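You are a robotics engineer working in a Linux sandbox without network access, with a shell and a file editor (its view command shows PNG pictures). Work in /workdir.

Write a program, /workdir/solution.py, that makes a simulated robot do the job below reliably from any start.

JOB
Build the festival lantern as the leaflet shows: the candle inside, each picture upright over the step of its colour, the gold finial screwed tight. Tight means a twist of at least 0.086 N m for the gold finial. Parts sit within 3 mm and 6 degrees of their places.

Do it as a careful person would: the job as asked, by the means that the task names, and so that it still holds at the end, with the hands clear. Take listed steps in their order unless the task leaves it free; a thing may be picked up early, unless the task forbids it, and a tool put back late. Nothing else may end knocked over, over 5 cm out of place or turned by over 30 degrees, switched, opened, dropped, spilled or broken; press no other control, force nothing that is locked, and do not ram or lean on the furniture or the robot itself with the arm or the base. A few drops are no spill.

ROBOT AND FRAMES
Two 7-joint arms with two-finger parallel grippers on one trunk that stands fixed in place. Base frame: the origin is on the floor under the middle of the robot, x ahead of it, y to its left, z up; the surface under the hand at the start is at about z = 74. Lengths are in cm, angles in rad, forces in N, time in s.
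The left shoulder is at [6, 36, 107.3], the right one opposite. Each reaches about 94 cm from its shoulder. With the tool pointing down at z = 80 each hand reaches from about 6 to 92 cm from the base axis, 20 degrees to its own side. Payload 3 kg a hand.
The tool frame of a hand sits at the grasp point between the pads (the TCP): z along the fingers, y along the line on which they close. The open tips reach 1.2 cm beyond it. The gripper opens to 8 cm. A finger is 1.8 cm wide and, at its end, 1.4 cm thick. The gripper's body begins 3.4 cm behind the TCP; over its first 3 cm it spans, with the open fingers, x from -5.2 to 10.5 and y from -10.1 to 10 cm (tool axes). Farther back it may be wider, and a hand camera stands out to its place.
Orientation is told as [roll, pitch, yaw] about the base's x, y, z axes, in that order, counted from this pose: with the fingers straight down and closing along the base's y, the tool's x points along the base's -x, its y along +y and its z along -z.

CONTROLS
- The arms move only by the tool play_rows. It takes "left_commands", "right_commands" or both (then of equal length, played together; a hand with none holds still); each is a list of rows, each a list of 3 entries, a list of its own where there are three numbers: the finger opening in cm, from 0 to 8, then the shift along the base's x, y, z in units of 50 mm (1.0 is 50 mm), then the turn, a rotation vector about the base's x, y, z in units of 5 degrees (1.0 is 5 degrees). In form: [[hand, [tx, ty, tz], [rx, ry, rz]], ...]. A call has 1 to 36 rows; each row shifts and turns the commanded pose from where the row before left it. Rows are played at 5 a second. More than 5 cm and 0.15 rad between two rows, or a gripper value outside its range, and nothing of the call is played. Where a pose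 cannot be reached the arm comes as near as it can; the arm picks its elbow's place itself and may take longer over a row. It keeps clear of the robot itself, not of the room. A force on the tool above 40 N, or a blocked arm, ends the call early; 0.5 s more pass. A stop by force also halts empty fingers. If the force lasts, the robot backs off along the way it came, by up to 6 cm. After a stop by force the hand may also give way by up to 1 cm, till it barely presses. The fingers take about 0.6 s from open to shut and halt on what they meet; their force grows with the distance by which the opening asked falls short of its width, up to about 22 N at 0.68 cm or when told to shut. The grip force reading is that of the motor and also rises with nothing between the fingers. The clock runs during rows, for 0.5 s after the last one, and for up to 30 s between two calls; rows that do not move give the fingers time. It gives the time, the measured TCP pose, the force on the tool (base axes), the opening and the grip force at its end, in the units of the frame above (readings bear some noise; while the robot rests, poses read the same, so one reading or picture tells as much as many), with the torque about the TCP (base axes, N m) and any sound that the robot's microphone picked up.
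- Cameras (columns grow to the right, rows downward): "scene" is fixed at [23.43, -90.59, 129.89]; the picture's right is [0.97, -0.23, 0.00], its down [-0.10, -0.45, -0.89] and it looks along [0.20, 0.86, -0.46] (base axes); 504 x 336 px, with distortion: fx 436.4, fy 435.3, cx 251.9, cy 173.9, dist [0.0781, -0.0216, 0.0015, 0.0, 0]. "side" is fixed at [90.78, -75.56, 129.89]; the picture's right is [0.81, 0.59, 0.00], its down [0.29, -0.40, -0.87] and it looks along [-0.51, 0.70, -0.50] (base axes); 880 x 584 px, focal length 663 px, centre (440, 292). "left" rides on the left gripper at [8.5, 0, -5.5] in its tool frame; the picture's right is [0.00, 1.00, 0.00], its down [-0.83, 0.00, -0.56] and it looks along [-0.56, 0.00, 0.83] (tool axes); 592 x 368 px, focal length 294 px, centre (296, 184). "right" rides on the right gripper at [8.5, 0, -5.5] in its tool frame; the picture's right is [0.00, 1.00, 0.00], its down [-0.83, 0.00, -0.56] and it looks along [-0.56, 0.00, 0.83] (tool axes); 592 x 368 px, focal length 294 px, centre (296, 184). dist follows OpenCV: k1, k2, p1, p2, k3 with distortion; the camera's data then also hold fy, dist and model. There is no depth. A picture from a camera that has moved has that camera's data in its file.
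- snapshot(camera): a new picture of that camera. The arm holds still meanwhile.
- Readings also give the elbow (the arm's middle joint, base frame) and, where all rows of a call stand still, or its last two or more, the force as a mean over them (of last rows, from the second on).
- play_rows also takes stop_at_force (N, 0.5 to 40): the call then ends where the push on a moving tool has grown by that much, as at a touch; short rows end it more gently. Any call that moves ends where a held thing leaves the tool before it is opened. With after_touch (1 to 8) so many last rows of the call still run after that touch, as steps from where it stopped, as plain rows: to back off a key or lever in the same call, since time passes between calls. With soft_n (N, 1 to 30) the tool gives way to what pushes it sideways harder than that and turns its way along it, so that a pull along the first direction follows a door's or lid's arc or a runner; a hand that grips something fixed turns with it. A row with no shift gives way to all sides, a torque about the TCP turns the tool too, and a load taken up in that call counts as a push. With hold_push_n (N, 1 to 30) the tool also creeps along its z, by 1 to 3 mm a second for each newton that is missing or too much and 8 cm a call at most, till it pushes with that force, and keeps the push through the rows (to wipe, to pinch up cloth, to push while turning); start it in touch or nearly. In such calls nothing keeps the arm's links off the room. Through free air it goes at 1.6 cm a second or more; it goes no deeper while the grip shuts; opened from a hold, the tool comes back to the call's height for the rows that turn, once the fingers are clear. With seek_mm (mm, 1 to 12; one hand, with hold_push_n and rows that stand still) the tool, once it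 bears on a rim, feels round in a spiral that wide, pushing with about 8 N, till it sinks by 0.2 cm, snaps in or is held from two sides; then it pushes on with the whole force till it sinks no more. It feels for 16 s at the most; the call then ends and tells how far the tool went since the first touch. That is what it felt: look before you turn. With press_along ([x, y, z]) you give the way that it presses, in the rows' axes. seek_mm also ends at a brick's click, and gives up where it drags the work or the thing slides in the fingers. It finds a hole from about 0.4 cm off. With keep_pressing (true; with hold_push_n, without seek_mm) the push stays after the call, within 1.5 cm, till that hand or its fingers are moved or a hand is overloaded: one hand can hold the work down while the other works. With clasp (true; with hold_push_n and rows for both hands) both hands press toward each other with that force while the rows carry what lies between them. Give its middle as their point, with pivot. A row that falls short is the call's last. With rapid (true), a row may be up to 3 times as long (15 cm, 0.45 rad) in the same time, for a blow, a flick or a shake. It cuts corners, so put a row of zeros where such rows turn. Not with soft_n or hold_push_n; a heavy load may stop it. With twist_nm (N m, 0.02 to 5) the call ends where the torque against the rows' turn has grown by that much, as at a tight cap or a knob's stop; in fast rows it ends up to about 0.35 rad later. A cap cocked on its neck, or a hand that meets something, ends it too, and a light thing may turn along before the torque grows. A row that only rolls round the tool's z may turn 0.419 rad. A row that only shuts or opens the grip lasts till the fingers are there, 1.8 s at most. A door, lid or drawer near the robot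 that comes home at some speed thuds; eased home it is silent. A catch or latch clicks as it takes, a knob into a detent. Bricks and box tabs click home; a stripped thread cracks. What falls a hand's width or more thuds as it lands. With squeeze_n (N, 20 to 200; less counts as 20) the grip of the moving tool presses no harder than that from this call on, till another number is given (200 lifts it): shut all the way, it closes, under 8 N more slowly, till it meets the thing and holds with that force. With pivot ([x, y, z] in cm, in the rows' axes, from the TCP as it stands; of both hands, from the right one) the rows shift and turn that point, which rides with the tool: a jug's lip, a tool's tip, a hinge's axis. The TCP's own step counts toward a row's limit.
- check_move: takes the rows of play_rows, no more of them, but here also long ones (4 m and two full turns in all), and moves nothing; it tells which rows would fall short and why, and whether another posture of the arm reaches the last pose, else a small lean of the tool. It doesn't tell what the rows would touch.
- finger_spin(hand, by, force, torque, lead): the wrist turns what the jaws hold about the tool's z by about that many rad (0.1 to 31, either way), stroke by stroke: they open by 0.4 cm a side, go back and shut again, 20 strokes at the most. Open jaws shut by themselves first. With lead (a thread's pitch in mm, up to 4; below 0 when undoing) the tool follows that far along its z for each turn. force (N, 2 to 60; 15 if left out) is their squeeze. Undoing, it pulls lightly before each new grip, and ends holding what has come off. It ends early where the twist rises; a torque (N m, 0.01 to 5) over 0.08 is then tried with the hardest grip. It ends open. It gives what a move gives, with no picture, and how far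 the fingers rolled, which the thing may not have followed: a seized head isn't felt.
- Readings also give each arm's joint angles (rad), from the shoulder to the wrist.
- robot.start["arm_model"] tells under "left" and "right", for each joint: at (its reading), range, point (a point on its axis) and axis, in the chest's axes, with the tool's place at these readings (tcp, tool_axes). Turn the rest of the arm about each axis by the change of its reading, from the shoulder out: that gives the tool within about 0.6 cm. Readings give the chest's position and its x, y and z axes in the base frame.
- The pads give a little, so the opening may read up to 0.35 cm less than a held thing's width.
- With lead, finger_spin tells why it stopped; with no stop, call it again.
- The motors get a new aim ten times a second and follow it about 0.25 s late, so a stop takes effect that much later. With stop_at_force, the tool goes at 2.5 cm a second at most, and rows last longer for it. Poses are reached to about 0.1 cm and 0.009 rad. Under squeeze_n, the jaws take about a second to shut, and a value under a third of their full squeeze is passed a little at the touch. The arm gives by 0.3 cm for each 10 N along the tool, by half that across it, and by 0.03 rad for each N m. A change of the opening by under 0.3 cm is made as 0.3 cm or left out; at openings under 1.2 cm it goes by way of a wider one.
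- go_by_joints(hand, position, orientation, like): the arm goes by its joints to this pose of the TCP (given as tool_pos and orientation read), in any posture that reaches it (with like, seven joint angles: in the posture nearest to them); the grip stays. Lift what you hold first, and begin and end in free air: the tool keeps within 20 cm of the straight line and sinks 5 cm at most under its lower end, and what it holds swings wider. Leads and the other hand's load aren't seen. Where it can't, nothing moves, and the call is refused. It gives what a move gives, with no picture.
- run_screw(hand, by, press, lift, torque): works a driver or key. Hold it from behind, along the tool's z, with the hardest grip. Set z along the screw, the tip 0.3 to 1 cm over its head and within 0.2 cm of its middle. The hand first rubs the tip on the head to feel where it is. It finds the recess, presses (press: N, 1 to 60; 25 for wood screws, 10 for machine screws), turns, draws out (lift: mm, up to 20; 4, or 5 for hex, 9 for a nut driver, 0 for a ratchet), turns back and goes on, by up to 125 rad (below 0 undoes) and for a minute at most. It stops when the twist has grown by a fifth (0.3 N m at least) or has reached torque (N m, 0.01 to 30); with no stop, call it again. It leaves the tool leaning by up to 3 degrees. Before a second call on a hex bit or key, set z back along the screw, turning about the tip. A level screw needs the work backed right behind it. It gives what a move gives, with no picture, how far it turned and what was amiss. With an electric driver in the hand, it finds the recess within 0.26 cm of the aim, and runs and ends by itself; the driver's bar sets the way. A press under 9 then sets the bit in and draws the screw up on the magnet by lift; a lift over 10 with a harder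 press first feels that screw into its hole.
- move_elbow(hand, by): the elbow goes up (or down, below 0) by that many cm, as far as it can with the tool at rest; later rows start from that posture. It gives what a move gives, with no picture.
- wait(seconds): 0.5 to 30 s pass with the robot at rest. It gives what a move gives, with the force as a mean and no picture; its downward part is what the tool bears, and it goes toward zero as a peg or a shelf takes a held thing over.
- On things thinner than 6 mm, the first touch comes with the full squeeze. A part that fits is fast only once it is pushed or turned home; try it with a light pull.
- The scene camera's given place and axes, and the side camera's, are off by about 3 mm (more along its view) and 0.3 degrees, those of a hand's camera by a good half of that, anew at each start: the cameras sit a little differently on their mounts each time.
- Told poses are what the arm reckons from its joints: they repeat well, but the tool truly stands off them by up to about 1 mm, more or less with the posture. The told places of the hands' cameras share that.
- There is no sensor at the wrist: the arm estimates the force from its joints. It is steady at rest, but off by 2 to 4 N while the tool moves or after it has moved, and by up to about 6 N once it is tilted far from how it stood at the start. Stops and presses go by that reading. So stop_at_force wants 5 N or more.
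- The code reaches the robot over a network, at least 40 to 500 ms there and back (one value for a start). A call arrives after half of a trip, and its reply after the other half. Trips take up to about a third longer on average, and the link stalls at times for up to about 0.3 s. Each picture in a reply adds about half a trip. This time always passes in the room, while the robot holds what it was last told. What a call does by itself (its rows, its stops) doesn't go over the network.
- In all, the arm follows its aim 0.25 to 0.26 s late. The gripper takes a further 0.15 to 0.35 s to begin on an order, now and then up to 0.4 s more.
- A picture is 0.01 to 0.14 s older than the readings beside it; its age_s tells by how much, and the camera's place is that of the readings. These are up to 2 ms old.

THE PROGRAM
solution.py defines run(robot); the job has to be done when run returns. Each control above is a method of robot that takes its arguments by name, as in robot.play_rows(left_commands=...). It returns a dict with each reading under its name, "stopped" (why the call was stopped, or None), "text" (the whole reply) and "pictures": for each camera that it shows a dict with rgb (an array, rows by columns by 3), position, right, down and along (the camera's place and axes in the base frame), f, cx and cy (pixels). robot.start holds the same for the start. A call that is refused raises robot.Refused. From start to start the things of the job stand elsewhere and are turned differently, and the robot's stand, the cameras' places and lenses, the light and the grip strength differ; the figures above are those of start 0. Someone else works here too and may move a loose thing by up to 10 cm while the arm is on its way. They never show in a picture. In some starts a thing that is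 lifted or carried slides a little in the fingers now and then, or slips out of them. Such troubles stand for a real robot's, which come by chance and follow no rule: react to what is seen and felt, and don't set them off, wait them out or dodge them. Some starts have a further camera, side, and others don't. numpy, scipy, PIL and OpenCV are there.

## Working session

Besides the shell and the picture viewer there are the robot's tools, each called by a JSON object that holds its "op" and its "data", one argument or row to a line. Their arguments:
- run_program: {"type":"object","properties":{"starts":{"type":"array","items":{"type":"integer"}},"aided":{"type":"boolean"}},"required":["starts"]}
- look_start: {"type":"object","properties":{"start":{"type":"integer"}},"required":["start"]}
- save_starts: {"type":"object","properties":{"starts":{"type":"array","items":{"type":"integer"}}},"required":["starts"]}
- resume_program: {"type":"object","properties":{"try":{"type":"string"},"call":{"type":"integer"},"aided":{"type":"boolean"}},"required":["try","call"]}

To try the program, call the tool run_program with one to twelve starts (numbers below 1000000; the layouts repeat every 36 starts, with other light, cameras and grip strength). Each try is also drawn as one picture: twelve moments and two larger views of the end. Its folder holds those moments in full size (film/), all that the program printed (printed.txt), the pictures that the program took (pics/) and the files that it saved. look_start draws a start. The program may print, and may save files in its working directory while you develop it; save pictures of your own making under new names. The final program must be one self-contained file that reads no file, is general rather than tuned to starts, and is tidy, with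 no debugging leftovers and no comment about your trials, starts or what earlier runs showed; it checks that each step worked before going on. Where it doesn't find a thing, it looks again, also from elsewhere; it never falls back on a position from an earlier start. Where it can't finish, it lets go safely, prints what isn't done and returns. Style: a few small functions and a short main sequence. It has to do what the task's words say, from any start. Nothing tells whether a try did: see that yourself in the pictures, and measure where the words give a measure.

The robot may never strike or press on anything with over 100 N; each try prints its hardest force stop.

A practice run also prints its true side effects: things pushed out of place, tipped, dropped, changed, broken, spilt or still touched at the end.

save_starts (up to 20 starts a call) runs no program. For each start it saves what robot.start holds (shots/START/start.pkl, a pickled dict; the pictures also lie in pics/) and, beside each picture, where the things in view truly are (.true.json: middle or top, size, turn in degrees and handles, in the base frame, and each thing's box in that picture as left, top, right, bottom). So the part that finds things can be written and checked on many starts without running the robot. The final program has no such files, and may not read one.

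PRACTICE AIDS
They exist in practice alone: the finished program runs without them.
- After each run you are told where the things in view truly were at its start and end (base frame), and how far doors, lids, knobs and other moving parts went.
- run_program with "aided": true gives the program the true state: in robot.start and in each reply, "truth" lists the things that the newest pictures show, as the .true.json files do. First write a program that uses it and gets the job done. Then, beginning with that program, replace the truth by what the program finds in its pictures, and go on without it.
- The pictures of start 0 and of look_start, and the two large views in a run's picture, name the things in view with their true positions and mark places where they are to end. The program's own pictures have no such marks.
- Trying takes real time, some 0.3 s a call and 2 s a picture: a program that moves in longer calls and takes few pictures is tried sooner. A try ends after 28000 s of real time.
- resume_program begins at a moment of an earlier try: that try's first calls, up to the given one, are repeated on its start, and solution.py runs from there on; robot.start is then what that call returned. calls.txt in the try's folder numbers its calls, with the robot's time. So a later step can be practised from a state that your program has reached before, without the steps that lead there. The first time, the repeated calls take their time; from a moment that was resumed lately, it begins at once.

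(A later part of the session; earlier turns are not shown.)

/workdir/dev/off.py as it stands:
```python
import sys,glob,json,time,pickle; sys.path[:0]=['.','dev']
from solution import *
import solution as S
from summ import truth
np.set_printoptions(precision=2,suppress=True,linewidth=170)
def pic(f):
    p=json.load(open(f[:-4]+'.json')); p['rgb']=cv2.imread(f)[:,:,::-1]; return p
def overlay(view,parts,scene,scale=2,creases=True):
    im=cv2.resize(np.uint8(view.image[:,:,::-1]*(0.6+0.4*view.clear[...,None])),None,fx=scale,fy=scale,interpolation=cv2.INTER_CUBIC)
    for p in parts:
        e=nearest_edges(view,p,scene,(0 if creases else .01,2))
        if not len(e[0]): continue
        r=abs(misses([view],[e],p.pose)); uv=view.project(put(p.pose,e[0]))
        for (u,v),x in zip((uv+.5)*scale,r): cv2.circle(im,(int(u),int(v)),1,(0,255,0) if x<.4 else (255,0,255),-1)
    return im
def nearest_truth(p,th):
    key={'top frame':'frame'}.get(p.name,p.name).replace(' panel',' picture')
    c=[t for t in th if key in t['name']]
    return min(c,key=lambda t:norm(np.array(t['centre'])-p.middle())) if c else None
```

```bash
cd /workdir && grep -v '^$' runs/014_start7/printed.txt | sed -n '45,400p' | grep -v "search" | cut -c1-175
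```

```text
   [55] fit post (held) d=[ 0.    -0.003  0.005 -0.     0.001 -0.   ] out=0.76/54 det=0.90/72 | err [ 0.05 -0.01 -0.12] yaw -0.0 tilt 0.5/0
   [55] fit plinth d=[ 0.004  0.017 -0.024  0.001  0.    -0.001] out=0.91/230 det=0.81/495 | err [ 0.07  0.01 -0.1 ] yaw -0.1 tilt 0.2/0
[55] line_up 1.5770965785338888 off [ 0.001 -0.004  1.577 -0.003 -0.003  0.002] f [ 0.2  1.6 -0.7]
[56] lower left -0.01 f [-1.2  0.   0.7] tq [-0.12  0.11 -0.03]
   [59] fit plinth d=[-0.033 -0.001 -0.016  0.    -0.     0.001] out=0.92/231 det=0.80/498 | err [ 0.07  0.04 -0.11] yaw -0.1 tilt 0.2/0
   [59] fit post d=[-0.039  0.004  0.081 -0.001 -0.005 -0.004] out=0.82/67 det=0.89/110 | err [ 0.07  0.01 -0.04] yaw -0.3 tilt 0.2/0
[59] check_seated post [-0.039  0.004  0.081 -0.001 -0.005 -0.004]
=== checkpoint 59 post
[60] plan post: left take [36.3 35.8 86.8] lean 0 yaw -87 strain 4.6 give [57.1 -1.3 88.2] lean 0 yaw -89 strain 0.0
[64] plan post: left take [36.3 35.8 86.8] lean 0 yaw -89 strain 4.7 give [57.1 -1.3 88.2] lean 0 yaw -89 strain 0.0
   [68] fit post d=[-0.139 -0.023 -0.136  0.002 -0.001 -0.003] out=0.89/51 det=0.95/84 | err [ 0.08 -0.15 -0.2 ] yaw 0.1 tilt 0.1/0
[70] pick gap 1.77 force 22.1
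   [71] fit post (held) d=[-0.074  0.087 -0.065  0.008 -0.006 -0.003] out=0.87/47 det=0.89/74 | err [ 0.05 -0.11 -0.21] yaw 0.2 tilt 0.7/0
   [73] fit post (held) d=[ 0.029 -0.007  0.057 -0.001  0.007  0.   ] out=0.80/54 det=0.85/73 | err [ 0.04 -0.06 -0.15] yaw -0.2 tilt 0.6/0
   [73] fit plinth d=[ 0.016 -0.032  0.034  0.     0.001  0.001] out=0.83/232 det=0.84/473 | err [ 0.03  0.02 -0.08] yaw -0.0 tilt 0.3/0
   [75] fit post (held) d=[0.004 0.004 0.003 0.    0.    0.   ] out=0.75/54 det=0.88/73 | err [ 0.06 -0.05 -0.15] yaw 0.3 tilt 0.5/0
   [75] fit plinth d=[ 0.001  0.002  0.014  0.     0.001 -0.   ] out=0.80/236 det=0.89/476 | err [ 0.04  0.02 -0.06] yaw -0.0 tilt 0.3/0
   [77] fit post (held) d=[ 0.003 -0.001  0.001 -0.    -0.     0.   ] out=0.76/54 det=0.88/73 | err [ 0.01 -0.06 -0.11] yaw 0.2 tilt 0.5/0
   [77] fit plinth d=[-0.023 -0.016 -0.006  0.001  0.001 -0.   ] out=0.78/236 det=0.87/476 | err [ 0.02  0.04 -0.07] yaw -0.0 tilt 0.4/0
   [79] fit post (held) d=[-0.001  0.001 -0.003  0.    -0.    -0.001] out=0.78/54 det=0.88/73 | err [ 0.03 -0.02 -0.16] yaw 0.2 tilt 0.6/0
   [79] fit plinth d=[-0.021 -0.014 -0.02   0.001  0.001 -0.   ] out=0.77/236 det=0.88/476 | err [ 0.    0.06 -0.09] yaw -0.0 tilt 0.4/0
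   [81] fit post (held) d=[ 0.004  0.005  0.014  0.     0.001 -0.001] out=0.75/54 det=0.89/73 | err [ 0.02  0.01 -0.16] yaw 0.2 tilt 0.6/0
   [81] fit plinth d=[ 0.035  0.02   0.011  0.    -0.001  0.001] out=0.80/238 det=0.86/480 | err [ 0.02  0.03 -0.08] yaw -0.0 tilt 0.4/0
[81] line_up 1.5488712922717895 off [ 0.029 -0.041  1.549 -0.005  0.002  0.003] f [ 0.9  0.2 -0.3]
[82] lower left -0.01 f [ 0.4 -0.2  1.6] tq [-0.07  0.15  0.  ]
   [85] fit plinth d=[-0.032 -0.026 -0.018 -0.001  0.     0.001] out=0.87/233 det=0.86/473 | err [-0.    0.06 -0.1 ] yaw 0.0 tilt 0.4/0
   [85] fit post d=[ 0.032  0.121 -0.007  0.003  0.002 -0.004] out=0.83/67 det=0.95/110 | err [ 0.03  0.02 -0.14] yaw -0.2 tilt 0.5/0
[85] check_seated post [ 0.032  0.121 -0.007  0.003  0.002 -0.004]
=== checkpoint 85 post
[86] plan post: left take [36.4 29.8 86.8] lean 0 yaw -87 strain 3.6 give [56.8  8.7 88.2] lean 0 yaw -89 strain 0.0
[90] plan post: left take [36.5 29.8 86.8] lean 0 yaw -89 strain 3.7 give [56.8  8.7 88.2] lean 0 yaw -89 strain 0.0
   [94] fit post d=[-0.135  0.004 -0.104  0.001  0.002 -0.006] out=0.91/51 det=0.87/84 | err [ 0.06 -0.1  -0.19] yaw -0.7 tilt 0.1/0
[96] pick gap 1.8 force 22.2
   [97] fit post (held) d=[-0.045  0.039  0.015  0.004 -0.004 -0.003] out=0.91/48 det=0.91/75 | err [ 0.   -0.16 -0.2 ] yaw -0.3 tilt 0.8/0
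   [99] fit post (held) d=[0.042 0.023 0.057 0.002 0.006 0.003] out=0.76/50 det=0.91/75 | err [ 0.08 -0.02 -0.2 ] yaw -0.1 tilt 0.5/0
   [99] fit plinth d=[ 0.023  0.034 -0.003 -0.    -0.001 -0.002] out=0.91/271 det=0.91/680 | err [ 0.03  0.04 -0.1 ] yaw -0.0 tilt 0.3/0
   [101] fit post (held) d=[-0.001  0.003 -0.006  0.    -0.001  0.001] out=0.83/49 det=0.88/73 | err [ 0.06 -0.05 -0.15] yaw -0.0 tilt 0.5/0
   [101] fit plinth d=[ 0.046 -0.034 -0.001  0.    -0.001  0.   ] out=0.89/272 det=0.90/681 | err [ 0.   -0.01 -0.1 ] yaw -0.0 tilt 0.3/0
[101] line_up 1.6306233447914935 off [ 0.009 -0.035  1.631  0.001  0.001  0.   ] f [0.2 1.  0.6]
[102] lower left -0.06 f [0.  0.7 1.5] tq [-0.08  0.11  0.06]
   [105] fit plinth d=[-0.047  0.026 -0.002 -0.001 -0.     0.001] out=0.95/283 det=0.88/698 | err [ 0.03  0.04 -0.1 ] yaw 0.0 tilt 0.3/0
   [105] fit post d=[ 0.106 -0.029  0.062  0.001  0.001 -0.   ] out=0.82/57 det=0.92/90 | err [ 0.08  0.11 -0.03] yaw -0.0 tilt 0.2/0
[105] check_seated post [ 0.106 -0.029  0.062  0.001  0.001 -0.   ]
=== checkpoint 105 post
[106] plan post: left take [36.5 23.8 86.9] lean 0 yaw -88 strain 1.7 give [46.9  8.5 88.2] lean 0 yaw -89 strain 0.0
[110] plan post: left take [36.5 23.8 86.8] lean 0 yaw -89 strain 1.7 give [46.9  8.5 88.2] lean 0 yaw -89 strain 0.0
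   [114] fit post d=[-0.076  0.003 -0.031  0.001  0.003 -0.006] out=0.86/59 det=0.90/84 | err [ 0.05 -0.07 -0.15] yaw -0.3 tilt 0.2/0
[116] pick gap 1.8 force 22.6
   [117] fit post (held) d=[ 0.02   0.076  0.115  0.007 -0.004 -0.002] out=0.89/56 det=0.92/75 | err [-0.01 -0.12 -0.11] yaw -0.1 tilt 0.6/0
   [119] fit post (held) d=[ 0.034 -0.02   0.025 -0.002 -0.005  0.002] out=0.67/50 det=0.84/75 | err [ 0.05 -0.04 -0.08] yaw 0.2 tilt 1.0/1
   [119] fit plinth d=[ 0.019  0.019 -0.005 -0.001 -0.    -0.001] out=0.88/260 det=0.88/618 | err [ 0.05  0.02 -0.11] yaw -0.1 tilt 0.3/0
   [121] fit post (held) d=[ 0.003 -0.008  0.016 -0.001  0.009 -0.002] out=0.73/50 det=0.85/75 | err [ 0.02 -0.04 -0.14] yaw 0.1 tilt 0.4/0
   [121] fit plinth d=[ 0.009 -0.014 -0.013 -0.001 -0.001 -0.   ] out=0.87/259 det=0.88/628 | err [ 0.03  0.01 -0.12] yaw -0.1 tilt 0.3/0
   [123] fit post (held) d=[ 0.004 -0.005  0.013 -0.     0.001  0.002] out=0.73/50 det=0.88/75 | err [ 0.05 -0.01 -0.11] yaw 0.2 tilt 0.8/0
   [123] fit plinth d=[-0.002 -0.012  0.011 -0.     0.     0.   ] out=0.89/260 det=0.87/629 | err [ 0.02  0.01 -0.11] yaw -0.0 tilt 0.3/0
   [125] fit post (held) d=[-0.007  0.006 -0.02   0.001 -0.002 -0.002] out=0.69/50 det=0.85/75 | err [ 0.09 -0.05 -0.07] yaw -0.4 tilt 0.6/1
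   [125] fit plinth d=[-0.008  0.018  0.01  -0.001 -0.    -0.   ] out=0.88/258 det=0.88/622 | err [ 0.04  0.02 -0.1 ] yaw -0.1 tilt 0.3/0
   [127] fit post (held) d=[ 0.009 -0.004  0.011 -0.001 -0.006 -0.001] out=0.65/50 det=0.89/75 | err [ 0.07 -0.03 -0.1 ] yaw -0.1 tilt 0.7/0
   [127] fit plinth d=[-0.013 -0.013 -0.019  0.     0.     0.   ] out=0.87/260 det=0.87/629 | err [ 0.03  0.03 -0.12] yaw -0.1 tilt 0.3/0
[127] line_up 1.5858984387252009 off [-0.022 -0.007  1.586 -0.003 -0.005 -0.001] f [0.  1.  0.1]
[128] lower left -0.03 f [-1.1  1.   3.2] tq [-0.09  0.02  0.08]
   [131] fit plinth d=[ 0.023  0.008  0.013  0.     0.    -0.   ] out=0.95/271 det=0.87/651 | err [ 0.04  0.01 -0.11] yaw -0.1 tilt 0.3/0
   [131] fit post d=[ 0.004 -0.068  0.049 -0.001 -0.    -0.015] out=0.68/57 det=0.99/90 | err [ 0.07  0.06 -0.02] yaw -0.9 tilt 0.4/0
[131] check_seated post [ 0.004 -0.068  0.049 -0.001 -0.    -0.015]
=== checkpoint 131 post
[133] plan purple panel: right take [ 36.4 -29.4  85.1] lean 8 yaw 1 strain 1.3 give [51.9  8.6 87.5] lean 8 yaw 1 strain 1.2
[137] plan purple panel: right take [ 36.5 -29.4  85.2] lean 7 yaw 1 strain 1.2 give [51.9  8.6 87.5] lean 8 yaw 1 strain 1.2
   [141] fit purple panel d=[-0.071 -0.034  0.014  0.001  0.    -0.002] out=0.77/52 det=0.95/55 | err [-0.08  0.08  0.1 ] yaw -0.0 tilt 0.1/0
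[143] pick gap 0.3 force 22.5
   [144] fit purple panel (held) d=[ 0.123  0.011  0.075  0.    -0.018  0.002] out=0.60/43 det=0.98/46 | err [0.06 0.06 0.25] yaw 0.3 tilt 0.8/0
   [146] fit purple panel (held) d=[ 0.01  -0.007 -0.157 -0.001  0.005  0.   ] out=0.77/17 det=0.92/48 | err [0.07 0.03 0.06] yaw 0.2 tilt 0.8/1
   [146] fit plinth d=[-0.061 -0.056  0.133  0.001  0.     0.002] out=0.96/300 det=0.82/656 | err [-0.02  0.07  0.03] yaw 0.0 tilt 0.3/0
   [146] fit post d=[-0.088  0.026 -0.058  0.     0.004 -0.015] out=0.72/49 det=0.78/83 | err [0.02 0.08 0.04] yaw -0.8 tilt 0.2/0
   [146] fit post d=[-0.061  0.094 -0.049  0.004  0.005  0.012] out=0.85/83 det=0.95/98 | err [0.03 0.04 0.06] yaw -0.1 tilt 0.2/0
   [148] fit purple panel (held) d=[-0.007  0.033  0.107  0.003 -0.004  0.002] out=0.75/15 det=1.00/46 | err [0.01 0.1  0.2 ] yaw -0.2 tilt 0.5/0
   [148] fit plinth d=[-0.007  0.003  0.051 -0.001 -0.    -0.001] out=0.95/299 det=0.80/657 | err [-0.02  0.08  0.08] yaw -0.0 tilt 0.3/0
   [148] fit post d=[ 0.034  0.033 -0.007  0.001 -0.002  0.019] out=0.84/58 det=0.96/75 | err [-0.    0.11  0.08] yaw 0.2 tilt 0.3/0
   [148] fit post d=[ 0.045  0.007 -0.011 -0.001 -0.003  0.001] out=0.82/95 det=0.94/119 | err [0.02 0.04 0.1 ] yaw -0.1 tilt 0.1/0
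   [150] fit purple panel (held) d=[-0.119 -0.01  -0.065 -0.001  0.012 -0.   ] out=0.68/17 det=0.96/46 | err [0.02 0.08 0.16] yaw 0.2 tilt 1.1/1
   [150] fit plinth d=[ 0.005  0.007 -0.041 -0.    -0.    -0.   ] out=0.96/299 det=0.82/656 | err [-0.01  0.07  0.04] yaw -0.0 tilt 0.3/0
   [150] fit post d=[-0.02  -0.017 -0.006 -0.001  0.001 -0.015] out=0.83/58 det=1.00/78 | err [0.02 0.09 0.03] yaw -0.6 tilt 0.3/0
   [150] fit post d=[-0.015  0.012 -0.005  0.001  0.002 -0.007] out=0.82/78 det=0.95/93 | err [0.03 0.03 0.06] yaw -0.6 tilt 0.1/0
   [152] fit purple panel (held) d=[ 0.117  0.032  0.102  0.003 -0.013  0.001] out=0.68/17 det=0.91/46 | err [0.05 0.09 0.23] yaw 0.7 tilt 0.9/0
   [152] fit plinth d=[-0.012  0.007  0.026 -0.    -0.     0.001] out=0.96/299 det=0.84/652 | err [-0.    0.09  0.06] yaw 0.0 tilt 0.3/0
   [152] fit post d=[ 0.002 -0.022  0.006 -0.002 -0.001 -0.   ] out=0.87/58 det=0.96/75 | err [0.03 0.1  0.06] yaw -0.6 tilt 0.2/0
   [152] fit post d=[-0.046 -0.015  0.007 -0.001  0.004  0.004] out=0.82/80 det=0.96/96 | err [0.06 0.05 0.09] yaw -0.3 tilt 0.3/0
   [154] fit purple panel (held) d=[-0.143 -0.213  0.032 -0.018  0.01  -0.008] out=0.79/28 det=0.70/46 | err [-0.03 -0.06  0.25] yaw -0.1 tilt 1.3/1
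   [154] fit plinth d=[ 0.002 -0.009  0.007  0.001 -0.     0.001] out=0.96/300 det=0.81/656 | err [-0.01  0.08  0.07] yaw 0.1 tilt 0.2/0
   [154] fit post d=[-0.     0.027 -0.005  0.004  0.     0.012] out=0.83/58 det=0.95/78 | err [0.01 0.11 0.06] yaw 0.1 tilt 0.3/0
   [154] fit post d=[ 0.014  0.002  0.005 -0.    -0.003 -0.002] out=0.73/77 det=0.95/92 | err [0.04 0.05 0.1 ] yaw -0.4 tilt 0.2/0
   [156] fit purple panel (held) d=[-0.16   0.105 -0.116  0.01   0.017  0.   ] out=0.74/14 det=0.91/45 | err [-0.1  -0.    0.17] yaw -0.5 tilt 1.7/1
   [156] fit plinth d=[ 0.033 -0.02  -0.018  0.001  0.001 -0.001] out=0.96/299 det=0.76/646 | err [-0.03  0.05  0.05] yaw -0.0 tilt 0.2/0
   [156] fit post d=[ 0.005  0.014  0.012 -0.001 -0.     0.003] out=0.71/47 det=0.91/81 | err [-0.03  0.07  0.06] yaw 0.2 tilt 0.2/0
   [156] fit post d=[ 0.012 -0.002 -0.002  0.    -0.001 -0.001] out=0.74/82 det=0.95/110 | err [0.02 0.02 0.07] yaw -0.5 tilt 0.2/0
[157] line_up 11.94983372368516 off [-0.229  0.156 11.949  0.013  0.022  0.001] f [-1.  -0.7  1.2]
   [159] STOP stopped in row 13 (right hand): the force on the tool changed by as much as was asked; the [([0.8, -0.4, 2.1], [52.01, 8.64, 87.65])] None
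[159] lower left 0.10 f [ 0.8 -0.4  2.1] tq [-0.07 -0.04  0.07]
   [162] fit plinth d=[-0.014  0.03   0.018  0.001 -0.001  0.002] out=0.90/301 det=0.84/660 | err [-0.    0.06  0.07] yaw 0.1 tilt 0.2/0
   [162] fit post d=[-0.049 -0.103 -0.017  0.012  0.007 -0.044] out=0.66/66 det=0.53/91 | err [-0.64 -0.01  0.07] yaw -2.2 tilt 1.0/8
   [162] fit post d=[-0.025 -0.028 -0.025 -0.001 -0.002  0.028] out=0.73/79 det=0.88/102 | err [-0.03  0.05  0.06] yaw -0.8 tilt 0.1/0
   [162] fit purple panel d=[ 0.012 -0.008  0.077  0.002  0.002 -0.002] out=0.79/24 det=0.97/33 | err [-0.07  0.02  0.19] yaw -0.5 tilt 0.1/0
[162] check_seated purple panel [-0.135 -0.065  0.054  0.002  0.002  0.007]
=== checkpoint 162 purple panel
[163] plan orange panel: right take [ 36.3 -23.8  85.1] lean 8 yaw 1 strain 0.7 give [57.1  3.8 87.6] lean 7 yaw 90 strain 0.1
[167] plan orange panel: right take [ 36.4 -23.8  85.2] lean 7 yaw 1 strain 0.7 give [57.1  3.8 87.6] lean 7 yaw 90 strain 0.1
   [171] fit orange panel d=[-0.088 -0.014  0.036  0.001  0.    -0.001] out=0.91/52 det=0.93/55 | err [-0.09  0.07  0.14] yaw -0.0 tilt 0.1/0
   [173] fit orange panel d=[-0.031  0.013  0.052  0.002  0.     0.001] out=0.91/50 det=0.94/53 | err [-0.12  0.07  0.19] yaw 0.0 tilt 0.1/0
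[175] pick gap 0.3 force 22.1
   [176] fit orange panel (held) d=[ 0.228  0.016  0.071  0.001 -0.028  0.003] out=0.85/43 det=0.96/46 | err [-0.01  0.05  0.17] yaw 0.2 tilt 1.5/0
   [177] STOP stopped in row 4 (right hand): the held thing left the tool; the commanded pose is now the [([3.2, -0.5, 0.2], [36.25, -23.82, 96.0])] None
[177] install SETBACK the orange panel left the fingers
Setback: the orange panel left the fingers.
   [187] fit orange panel d=[ 0.007  0.109 -0.047 -0.011  0.003 -0.007] out=0.04/21 det=0.24/38 | err [19.67 27.71  2.51] yaw -0.4 tilt 0.5/0
=== checkpoint 187 survey
[188] plan orange panel: right take [ 36.9 -23.8  85. ] lean 0 yaw 1 strain 1.7 give [56.9  3.8 87.5] lean 0 yaw 91 strain 0.0
[192] plan orange panel: right take [ 37.  -23.8  85.1] lean 0 yaw 1 strain 1.7 give [56.9  3.8 87.5] lean 0 yaw 91 strain 0.0
   [196] fit orange panel d=[-0.106  0.003  0.045  0.001  0.     0.   ] out=0.91/52 det=0.96/55 | err [-0.11  0.05  0.15] yaw -0.0 tilt 0.1/0
[198] pick gap 0.3 force 22.0
   [199] fit orange panel (held) d=[ 0.138  0.003  0.242  0.002 -0.019 -0.002] out=0.89/41 det=1.00/44 | err [-0.05  0.06  0.35] yaw -0.3 tilt 1.2/0
   [201] fit orange panel (held) d=[-0.177  0.012 -0.12   0.001  0.02   0.001] out=0.76/29 det=0.66/44 | err [0.01 0.02 0.24] yaw 0.2 tilt 1.4/1
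   [201] fit plinth d=[ 0.041  0.015 -0.006  0.    -0.     0.002] out=0.94/264 det=0.83/565 | err [-0.07  0.06  0.12] yaw 0.1 tilt 0.2/0
   [201] fit post d=[0.011 0.043 0.009 0.001 0.    0.014] out=0.72/94 det=0.92/117 | err [-0.04  0.    0.12] yaw 0.9 tilt 0.2/0
   [201] fit post d=[ 0.017 -0.108 -0.007  0.004  0.004  0.047] out=0.41/27 det=0.58/71 | err [-0.82  0.01  0.09] yaw 2.8 tilt 0.5/8
   [203] fit orange panel (held) d=[ 0.161  0.006  0.189  0.001 -0.023 -0.   ] out=0.76/20 det=0.88/43 | err [0.02 0.03 0.44] yaw 0.2 tilt 1.5/0
   [203] fit plinth d=[ 0.003  0.014 -0.02   0.    -0.    -0.   ] out=0.91/259 det=0.84/574 | err [-0.06  0.06  0.1 ] yaw 0.1 tilt 0.2/0
   [203] fit post d=[ 0.012  0.017 -0.011  0.003 -0.    -0.007] out=0.82/75 det=0.97/98 | err [-0.03 -0.    0.09] yaw 0.5 tilt 0.2/0
   [203] fit post d=[ 0.02  -0.211  0.01   0.014  0.005 -0.108] out=0.47/27 det=0.43/65 | err [-0.51  0.07  0.08] yaw -3.4 tilt 1.3/8
   [205] fit orange panel (held) d=[-0.288 -0.003 -0.324 -0.001  0.04   0.002] out=0.68/20 det=0.91/45 | err [-0.1  -0.02  0.04] yaw -0.3 tilt 2.6/2
< truncated lines 129-152 >
...ue panel: right take [ 36.2 -18.2  85. ] lean 0 yaw 1 strain 0.9 give [52.  -1.3 87.5] lean 0 yaw 1 strain 0.8
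[222] plan blue panel: right take [ 38.6 -18.1  85. ] lean 0 yaw 1 strain 0.5 give [52.  -1.3 87.5] lean 0 yaw 1 strain 0.8
   [226] fit blue panel d=[-0.109 -0.083 -0.024 -0.001 -0.     0.004] out=0.38/24 det=0.55/42 | err [2.21 0.11 0.07] yaw 0.2 tilt 0.1/0
[228] pick SETBACK could not get hold of the blue panel
[228] install SETBACK could not get hold of the blue panel
Setback: could not get hold of the blue panel.
   [238] fit blue panel d=[ 0.258  0.012 -0.127 -0.008 -0.035 -0.012] out=0.00/54 det=0.34/120 | err [15.72 17.07  2.38] yaw -0.6 tilt 1.9/0
=== checkpoint 238 survey
[239] plan blue panel: right take [ 36.2 -18.2  85. ] lean 0 yaw 1 strain 0.9 give [52.  -1.3 87.5] lean 0 yaw 1 strain 0.8
[243] plan blue panel: right take [ 36.3 -18.2  85. ] lean 0 yaw 1 strain 0.8 give [52.  -1.3 87.5] lean 0 yaw 1 strain 0.8
   [247] fit blue panel d=[-0.104  0.022 -0.014  0.002 -0.    -0.001] out=0.89/40 det=0.93/57 | err [-0.09  0.1   0.02] yaw 0.0 tilt 0.1/0
   [249] fit blue panel d=[-0.042  0.003  0.05   0.001  0.    -0.001] out=0.88/38 det=0.91/53 | err [-0.13  0.1   0.07] yaw -0.1 tilt 0.1/0
[251] pick gap 0.3 force 22.3
   [252] fit blue panel (held) d=[ 0.292  0.008  0.297  0.003 -0.027 -0.003] out=0.89/39 det=0.93/43 | err [-0.05  0.06  0.33] yaw 0.3 tilt 1.5/0
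   [254] fit blue panel (held) d=[-0.262  0.013 -0.18   0.001  0.023  0.002] out=0.82/28 det=0.80/44 | err [-0.18  0.07  0.15] yaw 0.1 tilt 1.5/2
   [254] fit plinth d=[ 0.029  0.03   0.023 -0.     0.001 -0.001] out=0.93/241 det=0.79/513 | err [-0.04  0.08  0.08] yaw 0.0 tilt 0.2/0
   [254] fit post d=[-0.028  0.047 -0.002  0.004  0.001  0.002] out=0.64/70 det=0.97/94 | err [-0.    0.01  0.09] yaw 0.1 tilt 0.1/0
   [254] fit post d=[ 0.001  0.036 -0.018  0.     0.001 -0.001] out=0.81/57 det=0.97/72 | err [-0.02  0.01  0.05] yaw -0.0 tilt 0.2/0
   [256] fit blue panel (held) d=[-0.208  0.014 -0.012  0.001  0.018  0.   ] out=0.84/26 det=0.74/43 | err [-0.25  0.06  0.14] yaw 0.1 tilt 1.5/0
   [256] fit plinth d=[ 0.02   0.025  0.021  0.     0.    -0.002] out=0.92/244 det=0.80/519 | err [-0.01  0.06  0.1 ] yaw -0.0 tilt 0.1/0
   [256] fit post d=[ 0.004 -0.005 -0.003 -0.001 -0.001  0.004] out=0.71/88 det=0.98/112 | err [ 0.01 -0.    0.11] yaw 0.3 tilt 0.1/0
   [256] fit post d=[-0.007  0.015 -0.006  0.     0.     0.003] out=0.79/57 det=0.96/73 | err [-0.01 -0.01  0.07] yaw 0.1 tilt 0.2/0
   [258] fit blue panel (held) d=[0.018 0.017 0.056 0.001 0.003 0.   ] out=0.86/30 det=0.84/45 | err [-0.21  0.03  0.21] yaw 0.1 tilt 0.7/1
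   [258] fit plinth d=[-0.015 -0.005 -0.009  0.001  0.001  0.001] out=0.90/223 det=0.76/498 | err [-0.02  0.08  0.09] yaw -0.0 tilt 0.1/0
   [258] fit post d=[ 0.001  0.026  0.009  0.002 -0.001  0.001] out=0.66/77 det=0.96/100 | err [0.02 0.01 0.1 ] yaw 0.3 tilt 0.2/0
   [258] fit post d=[-0.005 -0.019  0.008 -0.003 -0.    -0.006] out=0.82/56 det=0.97/73 | err [-0.02  0.    0.07] yaw -0.2 tilt 0.2/0
   [260] fit blue panel (held) d=[ 0.202 -0.042 -0.103 -0.004 -0.026 -0.   ] out=0.78/22 det=0.74/43 | err [-0.14  0.07  0.07] yaw 0.1 tilt 1.3/1
   [260] fit plinth d=[-0.001 -0.01  -0.013 -0.     0.     0.   ] out=0.91/228 det=0.78/503 | err [-0.03  0.08  0.08] yaw 0.0 tilt 0.1/0
   [260] fit post d=[-0.004  0.002 -0.012 -0.001  0.     0.002] out=0.69/75 det=0.96/98 | err [0.02 0.01 0.08] yaw 0.5 tilt 0.1/0
   [260] fit post d=[ 0.031 -0.016 -0.005 -0.    -0.    -0.011] out=0.81/57 det=0.97/73 | err [-0.   -0.01  0.05] yaw -0.9 tilt 0.2/0
   [262] fit blue panel (held) d=[-0.288  0.021  0.042  0.002  0.031  0.001] out=0.84/27 det=0.77/43 | err [-0.23  0.08  0.14] yaw 0.2 tilt 1.7/0
   [262] fit plinth d=[-0.008  0.012  0.02   0.001  0.     0.   ] out=0.94/242 det=0.82/518 | err [-0.02  0.08  0.1 ] yaw 0.0 tilt 0.1/0
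   [262] fit post d=[-0.005  0.009  0.001 -0.     0.     0.002] out=0.71/74 det=0.99/97 | err [0.04 0.02 0.09] yaw 0.6 tilt 0.2/0
   [262] fit post d=[-0.004  0.016  0.002  0.001 -0.001  0.007] out=0.81/57 det=0.96/73 | err [-0.    0.01  0.07] yaw -0.5 tilt 0.1/0
   [264] fit blue panel (held) d=[ 0.172  0.005 -0.105  0.001 -0.02   0.001] out=0.80/30 det=0.77/47 | err [-0.18  0.08 -0.02] yaw 0.2 tilt 1.1/1
   [264] fit plinth d=[ 0.004 -0.012 -0.004  0.     0.001 -0.001] out=0.90/226 det=0.78/501 | err [-0.03  0.08  0.1 ] yaw -0.0 tilt 0.1/0
   [264] fit post d=[ 0.009 -0.004  0.006 -0.001 -0.001 -0.004] out=0.72/74 det=0.97/98 | err [0.02 0.01 0.09] yaw 0.3 tilt 0.1/0
   [264] fit post d=[-0.013  0.017 -0.005  0.001  0.003  0.002] out=0.81/57 det=0.97/74 | err [-0.02  0.    0.06] yaw -0.4 tilt 0.3/0
[265] line_up 11.954748843546852 off [ 0.113  0.066 11.955 -0.005 -0.019  0.002] f [ 0.3 -1.9  1.1]
[267] lower left -0.19 f [ 0.3 -0.1  5.5] tq [-0.26  0.2   0.22]
   [270] fit plinth d=[-0.018  0.021  0.026  0.001 -0.001  0.001] out=0.83/240 det=0.79/519 | err [-0.01  0.1   0.12] yaw 0.0 tilt 0.1/0
   [270] fit post d=[ 0.001 -0.017 -0.005 -0.002  0.001 -0.01 ] out=0.49/86 det=0.96/109 | err [0.03 0.02 0.11] yaw -0.2 tilt 0.1/0
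   [270] fit post d=[-0.027  0.035  0.006  0.002 -0.015 -0.077] out=0.23/78 det=0.23/103 | err [-6.32 -0.04  6.1 ] yaw -3.8 tilt 0.7/110
   [270] fit blue panel d=[ 0.006 -0.017  0.12   0.003 -0.001 -0.001] out=0.83/25 det=1.00/29 | err [-0.18  0.11  0.27] yaw 0.1 tilt 0.3/0
[270] check_seated blue panel [-0.053  0.039  0.108  0.003 -0.001  0.001]
=== checkpoint 270 blue panel
[271] plan yellow panel: right take [ 36.1 -12.6  85.1] lean 0 yaw 1 strain 0.8 give [46.9  3.6 87.5] lean 0 yaw 91 strain 0.0
[275] plan yellow panel: right take [ 36.2 -12.6  85. ] lean 0 yaw 1 strain 0.8 give [46.9  3.6 87.5] lean 0 yaw 91 strain 0.0
   [279] fit yellow panel d=[-0.131  0.006  0.077  0.001  0.    -0.   ] out=0.91/52 det=0.95/55 | err [-0.13  0.08  0.18] yaw 0.0 tilt 0.1/0
[281] pick gap 0.3 force 21.3
   [282] fit yellow panel (held) d=[ 0.143  0.011  0.171  0.002 -0.018 -0.001] out=0.89/42 det=1.00/45 | err [0.   0.04 0.31] yaw -0.4 tilt 1.0/0
   [284] fit yellow panel (held) d=[-0.001 -0.008  0.031 -0.001 -0.002 -0.001] out=0.73/21 det=0.98/44 | err [0.04 0.05 0.45] yaw 0.3 tilt 0.5/1
   [284] fit plinth d=[ 0.014 -0.032 -0.012  0.    -0.001 -0.   ] out=0.84/227 det=0.79/456 | err [-0.04  0.08  0.11] yaw 0.0 tilt 0.1/0
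   [284] fit post d=[-0.173 -0.103  0.016  0.006 -0.003  0.064] out=0.02/61 det=0.64/89 | err [5.56 0.43 5.43] yaw 3.7 tilt 0.3/104
   [284] fit post d=[ 0.02  -0.02   0.002 -0.003 -0.001 -0.004] out=0.81/89 det=0.96/112 | err [-0.   0.   0.1] yaw -0.4 tilt 0.1/0
   [286] fit yellow panel (held) d=[-0.363 -0.027 -0.276 -0.003  0.039  0.002] out=0.65/32 det=0.89/47 | err [-0.02 -0.08  0.12] yaw -0.1 tilt 1.9/1
   [286] fit plinth d=[ 0.019 -0.013  0.013 -0.001 -0.    -0.   ] out=0.84/225 det=0.79/457 | err [-0.05  0.06  0.13] yaw -0.0 tilt 0.0/0
   [286] fit post d=[ 0.258  0.089 -0.02  -0.012  0.018 -0.093] out=0.10/46 det=0.24/70 | err [5.19 0.23 5.43] yaw -1.7 tilt 0.9/104
   [286] fit post d=[-0.034  0.006 -0.024  0.     0.002  0.006] out=0.84/70 det=0.89/93 | err [-0.01  0.01  0.1 ] yaw -0.1 tilt 0.1/0
   [288] fit yellow panel (held) d=[ 0.355  0.026  0.262  0.003 -0.037 -0.002] out=0.74/22 det=0.98/44 | err [-0.03  0.05  0.34] yaw 0.2 tilt 1.8/1
   [288] fit plinth d=[-0.016 -0.023 -0.022  0.    -0.001  0.   ] out=0.80/202 det=0.79/440 | err [-0.08  0.08  0.1 ] yaw -0.0 tilt 0.0/0
   [288] fit post d=[-0.115  0.033 -0.004  0.002  0.007  0.038] out=0.08/45 det=0.32/79 | err [5.24 0.23 5.4 ] yaw 0.5 tilt 1.3/104
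   [288] fit post d=[ 0.02  -0.012  0.026 -0.001  0.001  0.009] out=0.81/86 det=0.96/110 | err [-0.04  0.    0.1 ] yaw 0.4 tilt 0.2/0
   [290] fit yellow panel (held) d=[-0.258  0.008 -0.144  0.001  0.024  0.001] out=0.68/20 det=0.93/45 | err [-0.   -0.05  0.21] yaw -0.2 tilt 1.2/1
   [290] fit plinth d=[ 0.004 -0.008  0.024 -0.001 -0.     0.001] out=0.85/224 det=0.82/461 | err [-0.09  0.08  0.13] yaw 0.1 tilt 0.1/0
   [290] fit post d=[ 0.101 -0.17   0.001  0.009 -0.013 -0.015] out=0.07/49 det=0.38/87 | err [5.2  0.44 5.42] yaw -0.2 tilt 0.6/104
   [290] fit post d=[ 0.     0.011 -0.022  0.002 -0.003 -0.013] out=0.85/69 det=0.91/93 | err [-0.04  0.01  0.11] yaw -0.3 tilt 0.1/0
   [292] fit yellow panel (held) d=[ 0.248 -0.007  0.177 -0.    -0.025 -0.001] out=0.73/21 det=0.98/44 | err [-0.02  0.    0.38] yaw 0.2 tilt 1.4/0
   [292] fit plinth d=[ 0.017  0.034 -0.037  0.    -0.001 -0.001] out=0.83/207 det=0.81/443 | err [-0.05  0.06  0.09] yaw -0.0 tilt 0.1/0
   [292] fit post d=[-0.137  0.039  0.017  0.004 -0.009  0.064] out=0.06/45 det=0.44/73 | err [5.43 0.43 5.4 ] yaw 3.4 tilt 0.6/104
   [292] fit post d=[ 0.007  0.006  0.021  0.     0.002 -0.005] out=0.82/73 det=0.93/97 | err [-0.01 -0.01  0.09] yaw -0.6 tilt 0.1/0
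   [294] fit yellow panel (held) d=[-0.003 -0.006  0.002 -0.001  0.    -0.   ] out=0.67/22 det=0.96/45 | err [-0.06  0.09  0.43] yaw 0.4 tilt 0.4/1
   [294] fit plinth d=[-0.008 -0.017  0.016 -0.001 -0.    -0.001] out=0.83/225 det=0.82/451 | err [-0.07  0.07  0.11] yaw -0.1 tilt 0.1/0
   [294] fit post d=[ 0.09   0.159 -0.025 -0.024  0.016 -0.025] out=0.10/44 det=0.26/73 | err [5.25 0.12 5.39] yaw 1.9 tilt 1.2/104
   [294] fit post d=[-0.012 -0.003 -0.015 -0.001  0.001 -0.   ] out=0.86/73 det=0.90/97 | err [-0.02  0.01  0.1 ] yaw -0.7 tilt 0.2/0
[295] line_up 11.979987686223879 off [ 0.221 -0.155 11.98   0.001 -0.002 -0.019] f [ 1.2 -1.5 -0.4]
   [297] STOP stopped in row 13 (right hand): the force on the tool changed by as much as was asked; the [([2.0, -0.7, 0.8], [46.82, 3.58, 87.53])] None
[297] lower left 0.26 f [ 2.  -0.7  0.8] tq [-0.08  0.07  0.1 ]
   [300] fit plinth d=[ 0.024  0.012 -0.007 -0.     0.    -0.   ] out=0.56/164 det=0.75/383 | err [-0.05  0.05  0.1 ] yaw -0.1 tilt 0.1/0
   [300] fit post d=[ 0.044 -0.045  0.01   0.012  0.    -0.04 ] out=0.08/48 det=0.27/106 | err [5.22 0.01 5.4 ] yaw -2.4 tilt 0.9/104
   [300] fit post d=[ 0.05  -0.013  0.002 -0.     0.002  0.007] out=0.84/72 det=0.88/95 | err [-0.02  0.02  0.09] yaw -0.3 tilt 0.2/0
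   [300] fit yellow panel d=[ 0.037  0.011 -0.017 -0.001  0.004 -0.004] out=0.81/26 det=0.97/31 | err [-0.03  0.14  0.13] yaw 0.4 tilt 0.2/0
[300] check_seated yellow panel [ 0.115 -0.093 -0.026 -0.001  0.004  0.025]
=== checkpoint 300 yellow panel
[302] plan top frame: left take [54.  21.5 81.5] lean 0 yaw -89 strain 0.0 give [51.8  3.6 94.5] lean 0 yaw -89 strain 0.0
   [304] fit plinth d=[ 0.024  0.059 -0.16  -0.     0.001  0.001] out=0.64/209 det=0.75/411 | err [ 0.    0.02 -0.06] yaw -0.0 tilt 0.1/0
   [304] fit post d=[ 0.03   0.008  0.017 -0.001 -0.009 -0.015] out=0.83/31 det=0.81/119 | err [ 0.06  0.01 -0.05] yaw -1.1 tilt 0.4/0
   [304] fit post d=[ 0.075 -0.053  0.019 -0.003  0.011  0.047] out=0.03/33 det=0.46/125 | err [-6.16 -0.15  5.93] yaw -1.1 tilt 0.1/110
   [304] fit post d=[-0.084  0.013 -0.007 -0.011  0.    -0.036] out=0.03/57 det=0.26/152 | err [-7.05  0.22  6.02] yaw 3.9 tilt 0.5/108
   [304] fit post d=[-0.082 -0.13   0.012  0.001 -0.02  -0.012] out=0.00/57 det=0.25/157 | err [5.48 0.12 5.26] yaw -3.0 tilt 0.3/104
[308] plan top frame: left take [54.1 21.4 81.3] lean 0 yaw -89 strain 0.0 give [51.9  3.6 94.3] lean 0 yaw -89 strain 0.0
   [312] fit top frame d=[ 0.001 -0.011  0.025  0.002  0.003  0.006] out=0.94/113 det=0.72/196 | err [ 0.03 -0.01 -0.13] yaw 0.2 tilt 0.2/0
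[314] pick gap 2.21 force 21.8
   [315] fit top frame (held) d=[ 0.005  0.143  0.082  0.009  0.    -0.003] out=0.94/102 det=0.79/177 | err [-0.02 -0.02 -0.15] yaw -0.3 tilt 0.5/0
   [317] fit top frame (held) d=[-0.011  0.008 -0.029  0.002  0.002 -0.001] out=0.69/95 det=0.76/177 | err [ 0.02 -0.03 -0.16] yaw 0.2 tilt 0.5/0
   [317] fit post d=[ 0.16  -0.018  0.007  0.014 -0.003  0.076] out=0.00/22 det=0.27/73 | err [-6.94  0.36  6.03] yaw 8.3 tilt 0.3/108
   [317] fit post d=[ 0.043  0.057 -0.013 -0.001  0.006  0.018] out=0.00/21 det=0.26/72 | err [5.4  0.05 5.24] yaw -2.0 tilt 0.3/104
   [319] fit top frame (held) d=[ 0.001 -0.002  0.003 -0.001  0.     0.001] out=0.69/94 det=0.80/177 | err [ 0.01  0.   -0.1 ] yaw 0.3 tilt 0.6/0
   [319] fit post d=[-0.001  0.04  -0.    -0.005 -0.001 -0.009] out=0.00/20 det=0.32/65 | err [-7.01  0.35  6.03] yaw 7.8 tilt 0.2/108
   [319] fit post d=[-0.003  0.073  0.     0.    -0.003 -0.001] out=0.00/18 det=0.24/62 | err [ 5.42 -0.02  5.24] yaw -2.0 tilt 0.3/104
   [321] fit top frame (held) d=[ 0.009  0.001  0.017  0.001 -0.001 -0.001] out=0.70/94 det=0.75/177 | err [ 0.05 -0.01 -0.1 ] yaw 0.2 tilt 0.5/0
   [321] fit post d=[-0.091 -0.053  0.     0.01   0.009  0.013] out=0.00/21 det=0.29/68 | err [-6.9   0.32  6.03] yaw 8.5 tilt 0.6/108
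   [321] fit post d=[-0.064 -0.022 -0.     0.002 -0.005  0.008] out=0.00/20 det=0.25/67 | err [5.52 0.02 5.24] yaw -1.6 tilt 0.4/104
   [323] fit top frame (held) d=[-0.008 -0.001 -0.022 -0.     0.002  0.   ] out=0.70/94 det=0.79/177 | err [ 0.07 -0.   -0.17] yaw 0.3 tilt 0.6/0
   [323] fit post d=[-0.05   0.04  -0.     0.001  0.001 -0.045] out=0.00/20 det=0.32/65 | err [-6.93  0.27  6.03] yaw 6.0 tilt 0.6/108
   [323] fit post d=[ 0.07  -0.017 -0.     0.001  0.011  0.017] out=0.00/19 det=0.18/68 | err [5.38 0.03 5.24] yaw -0.6 tilt 0.2/104
   [325] fit top frame (held) d=[ 0.005  0.002  0.032  0.005 -0.003  0.001] out=0.66/93 det=0.81/175 | err [ 0.02 -0.03 -0.12] yaw 0.3 tilt 0.6/0
   [325] fit post d=[ 0.04  -0.021  0.    -0.001 -0.     0.039] out=0.00/20 det=0.28/65 | err [-6.92  0.31  6.03] yaw 8.2 tilt 0.5/108
   [325] fit post d=[-0.068  0.015 -0.    -0.    -0.01  -0.021] out=0.04/20 det=0.37/65 | err [5.51 0.02 5.24] yaw -1.8 tilt 0.4/104
   [327] fit top frame (held) d=[ 0.002 -0.    -0.004 -0.005 -0.001 -0.001] out=0.69/94 det=0.78/177 | err [ 0.05 -0.03 -0.08] yaw -0.2 tilt 0.7/1
   [327] fit post d=[ 0.107 -0.029  0.001 -0.009 -0.015 -0.022] out=0.00/20 det=0.31/67 | err [-6.95  0.33  6.03] yaw 6.9 tilt 0.6/108
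   [327] fit post d=[ 0.072 -0.026 -0.    -0.004  0.003  0.018] out=0.00/19 det=0.24/66 | err [5.42 0.02 5.24] yaw -0.8 tilt 0.4/104
[328] line_up 1.4364787401640569 off [ 0.077  0.017  1.437 -0.01   0.002 -0.007] f [ 0.4  0.1 -0.5]
[329] lower left 0.08 f [0.2 0.4 3.8] tq [-0.3   0.42 -0.01]
   [332] fit post d=[-0.055  0.026  0.001  0.002  0.005 -0.   ] out=0.00/16 det=0.21/43 | err [-6.97  0.3   6.03] yaw 6.9 tilt 0.3/108
   [332] fit post d=[-0.025  0.045  0.     0.011  0.005  0.041] out=0.00/16 det=0.22/27 | err [5.41 0.04 5.24] yaw 1.6 tilt 0.3/104
   [332] fit top frame d=[-0.569  0.119  0.243  0.002  0.045 -0.021] out=0.60/126 det=0.41/237 | err [0.05 0.43 0.13] yaw -1.1 tilt 2.6/1
[332] check_seated SETBACK the top frame does not sit in its place
[332] install SETBACK the top frame does not sit in its place
Setback: the top frame does not sit in its place.
[341] survey SETBACK the lantern is not to be seen
Setback: the lantern is not to be seen.
```

```bash
cd /workdir && python dev/sh.py 014 2 1184 252:0:f 254:0:a 286:0:a 146:0:a
```

```text
(no output)
```

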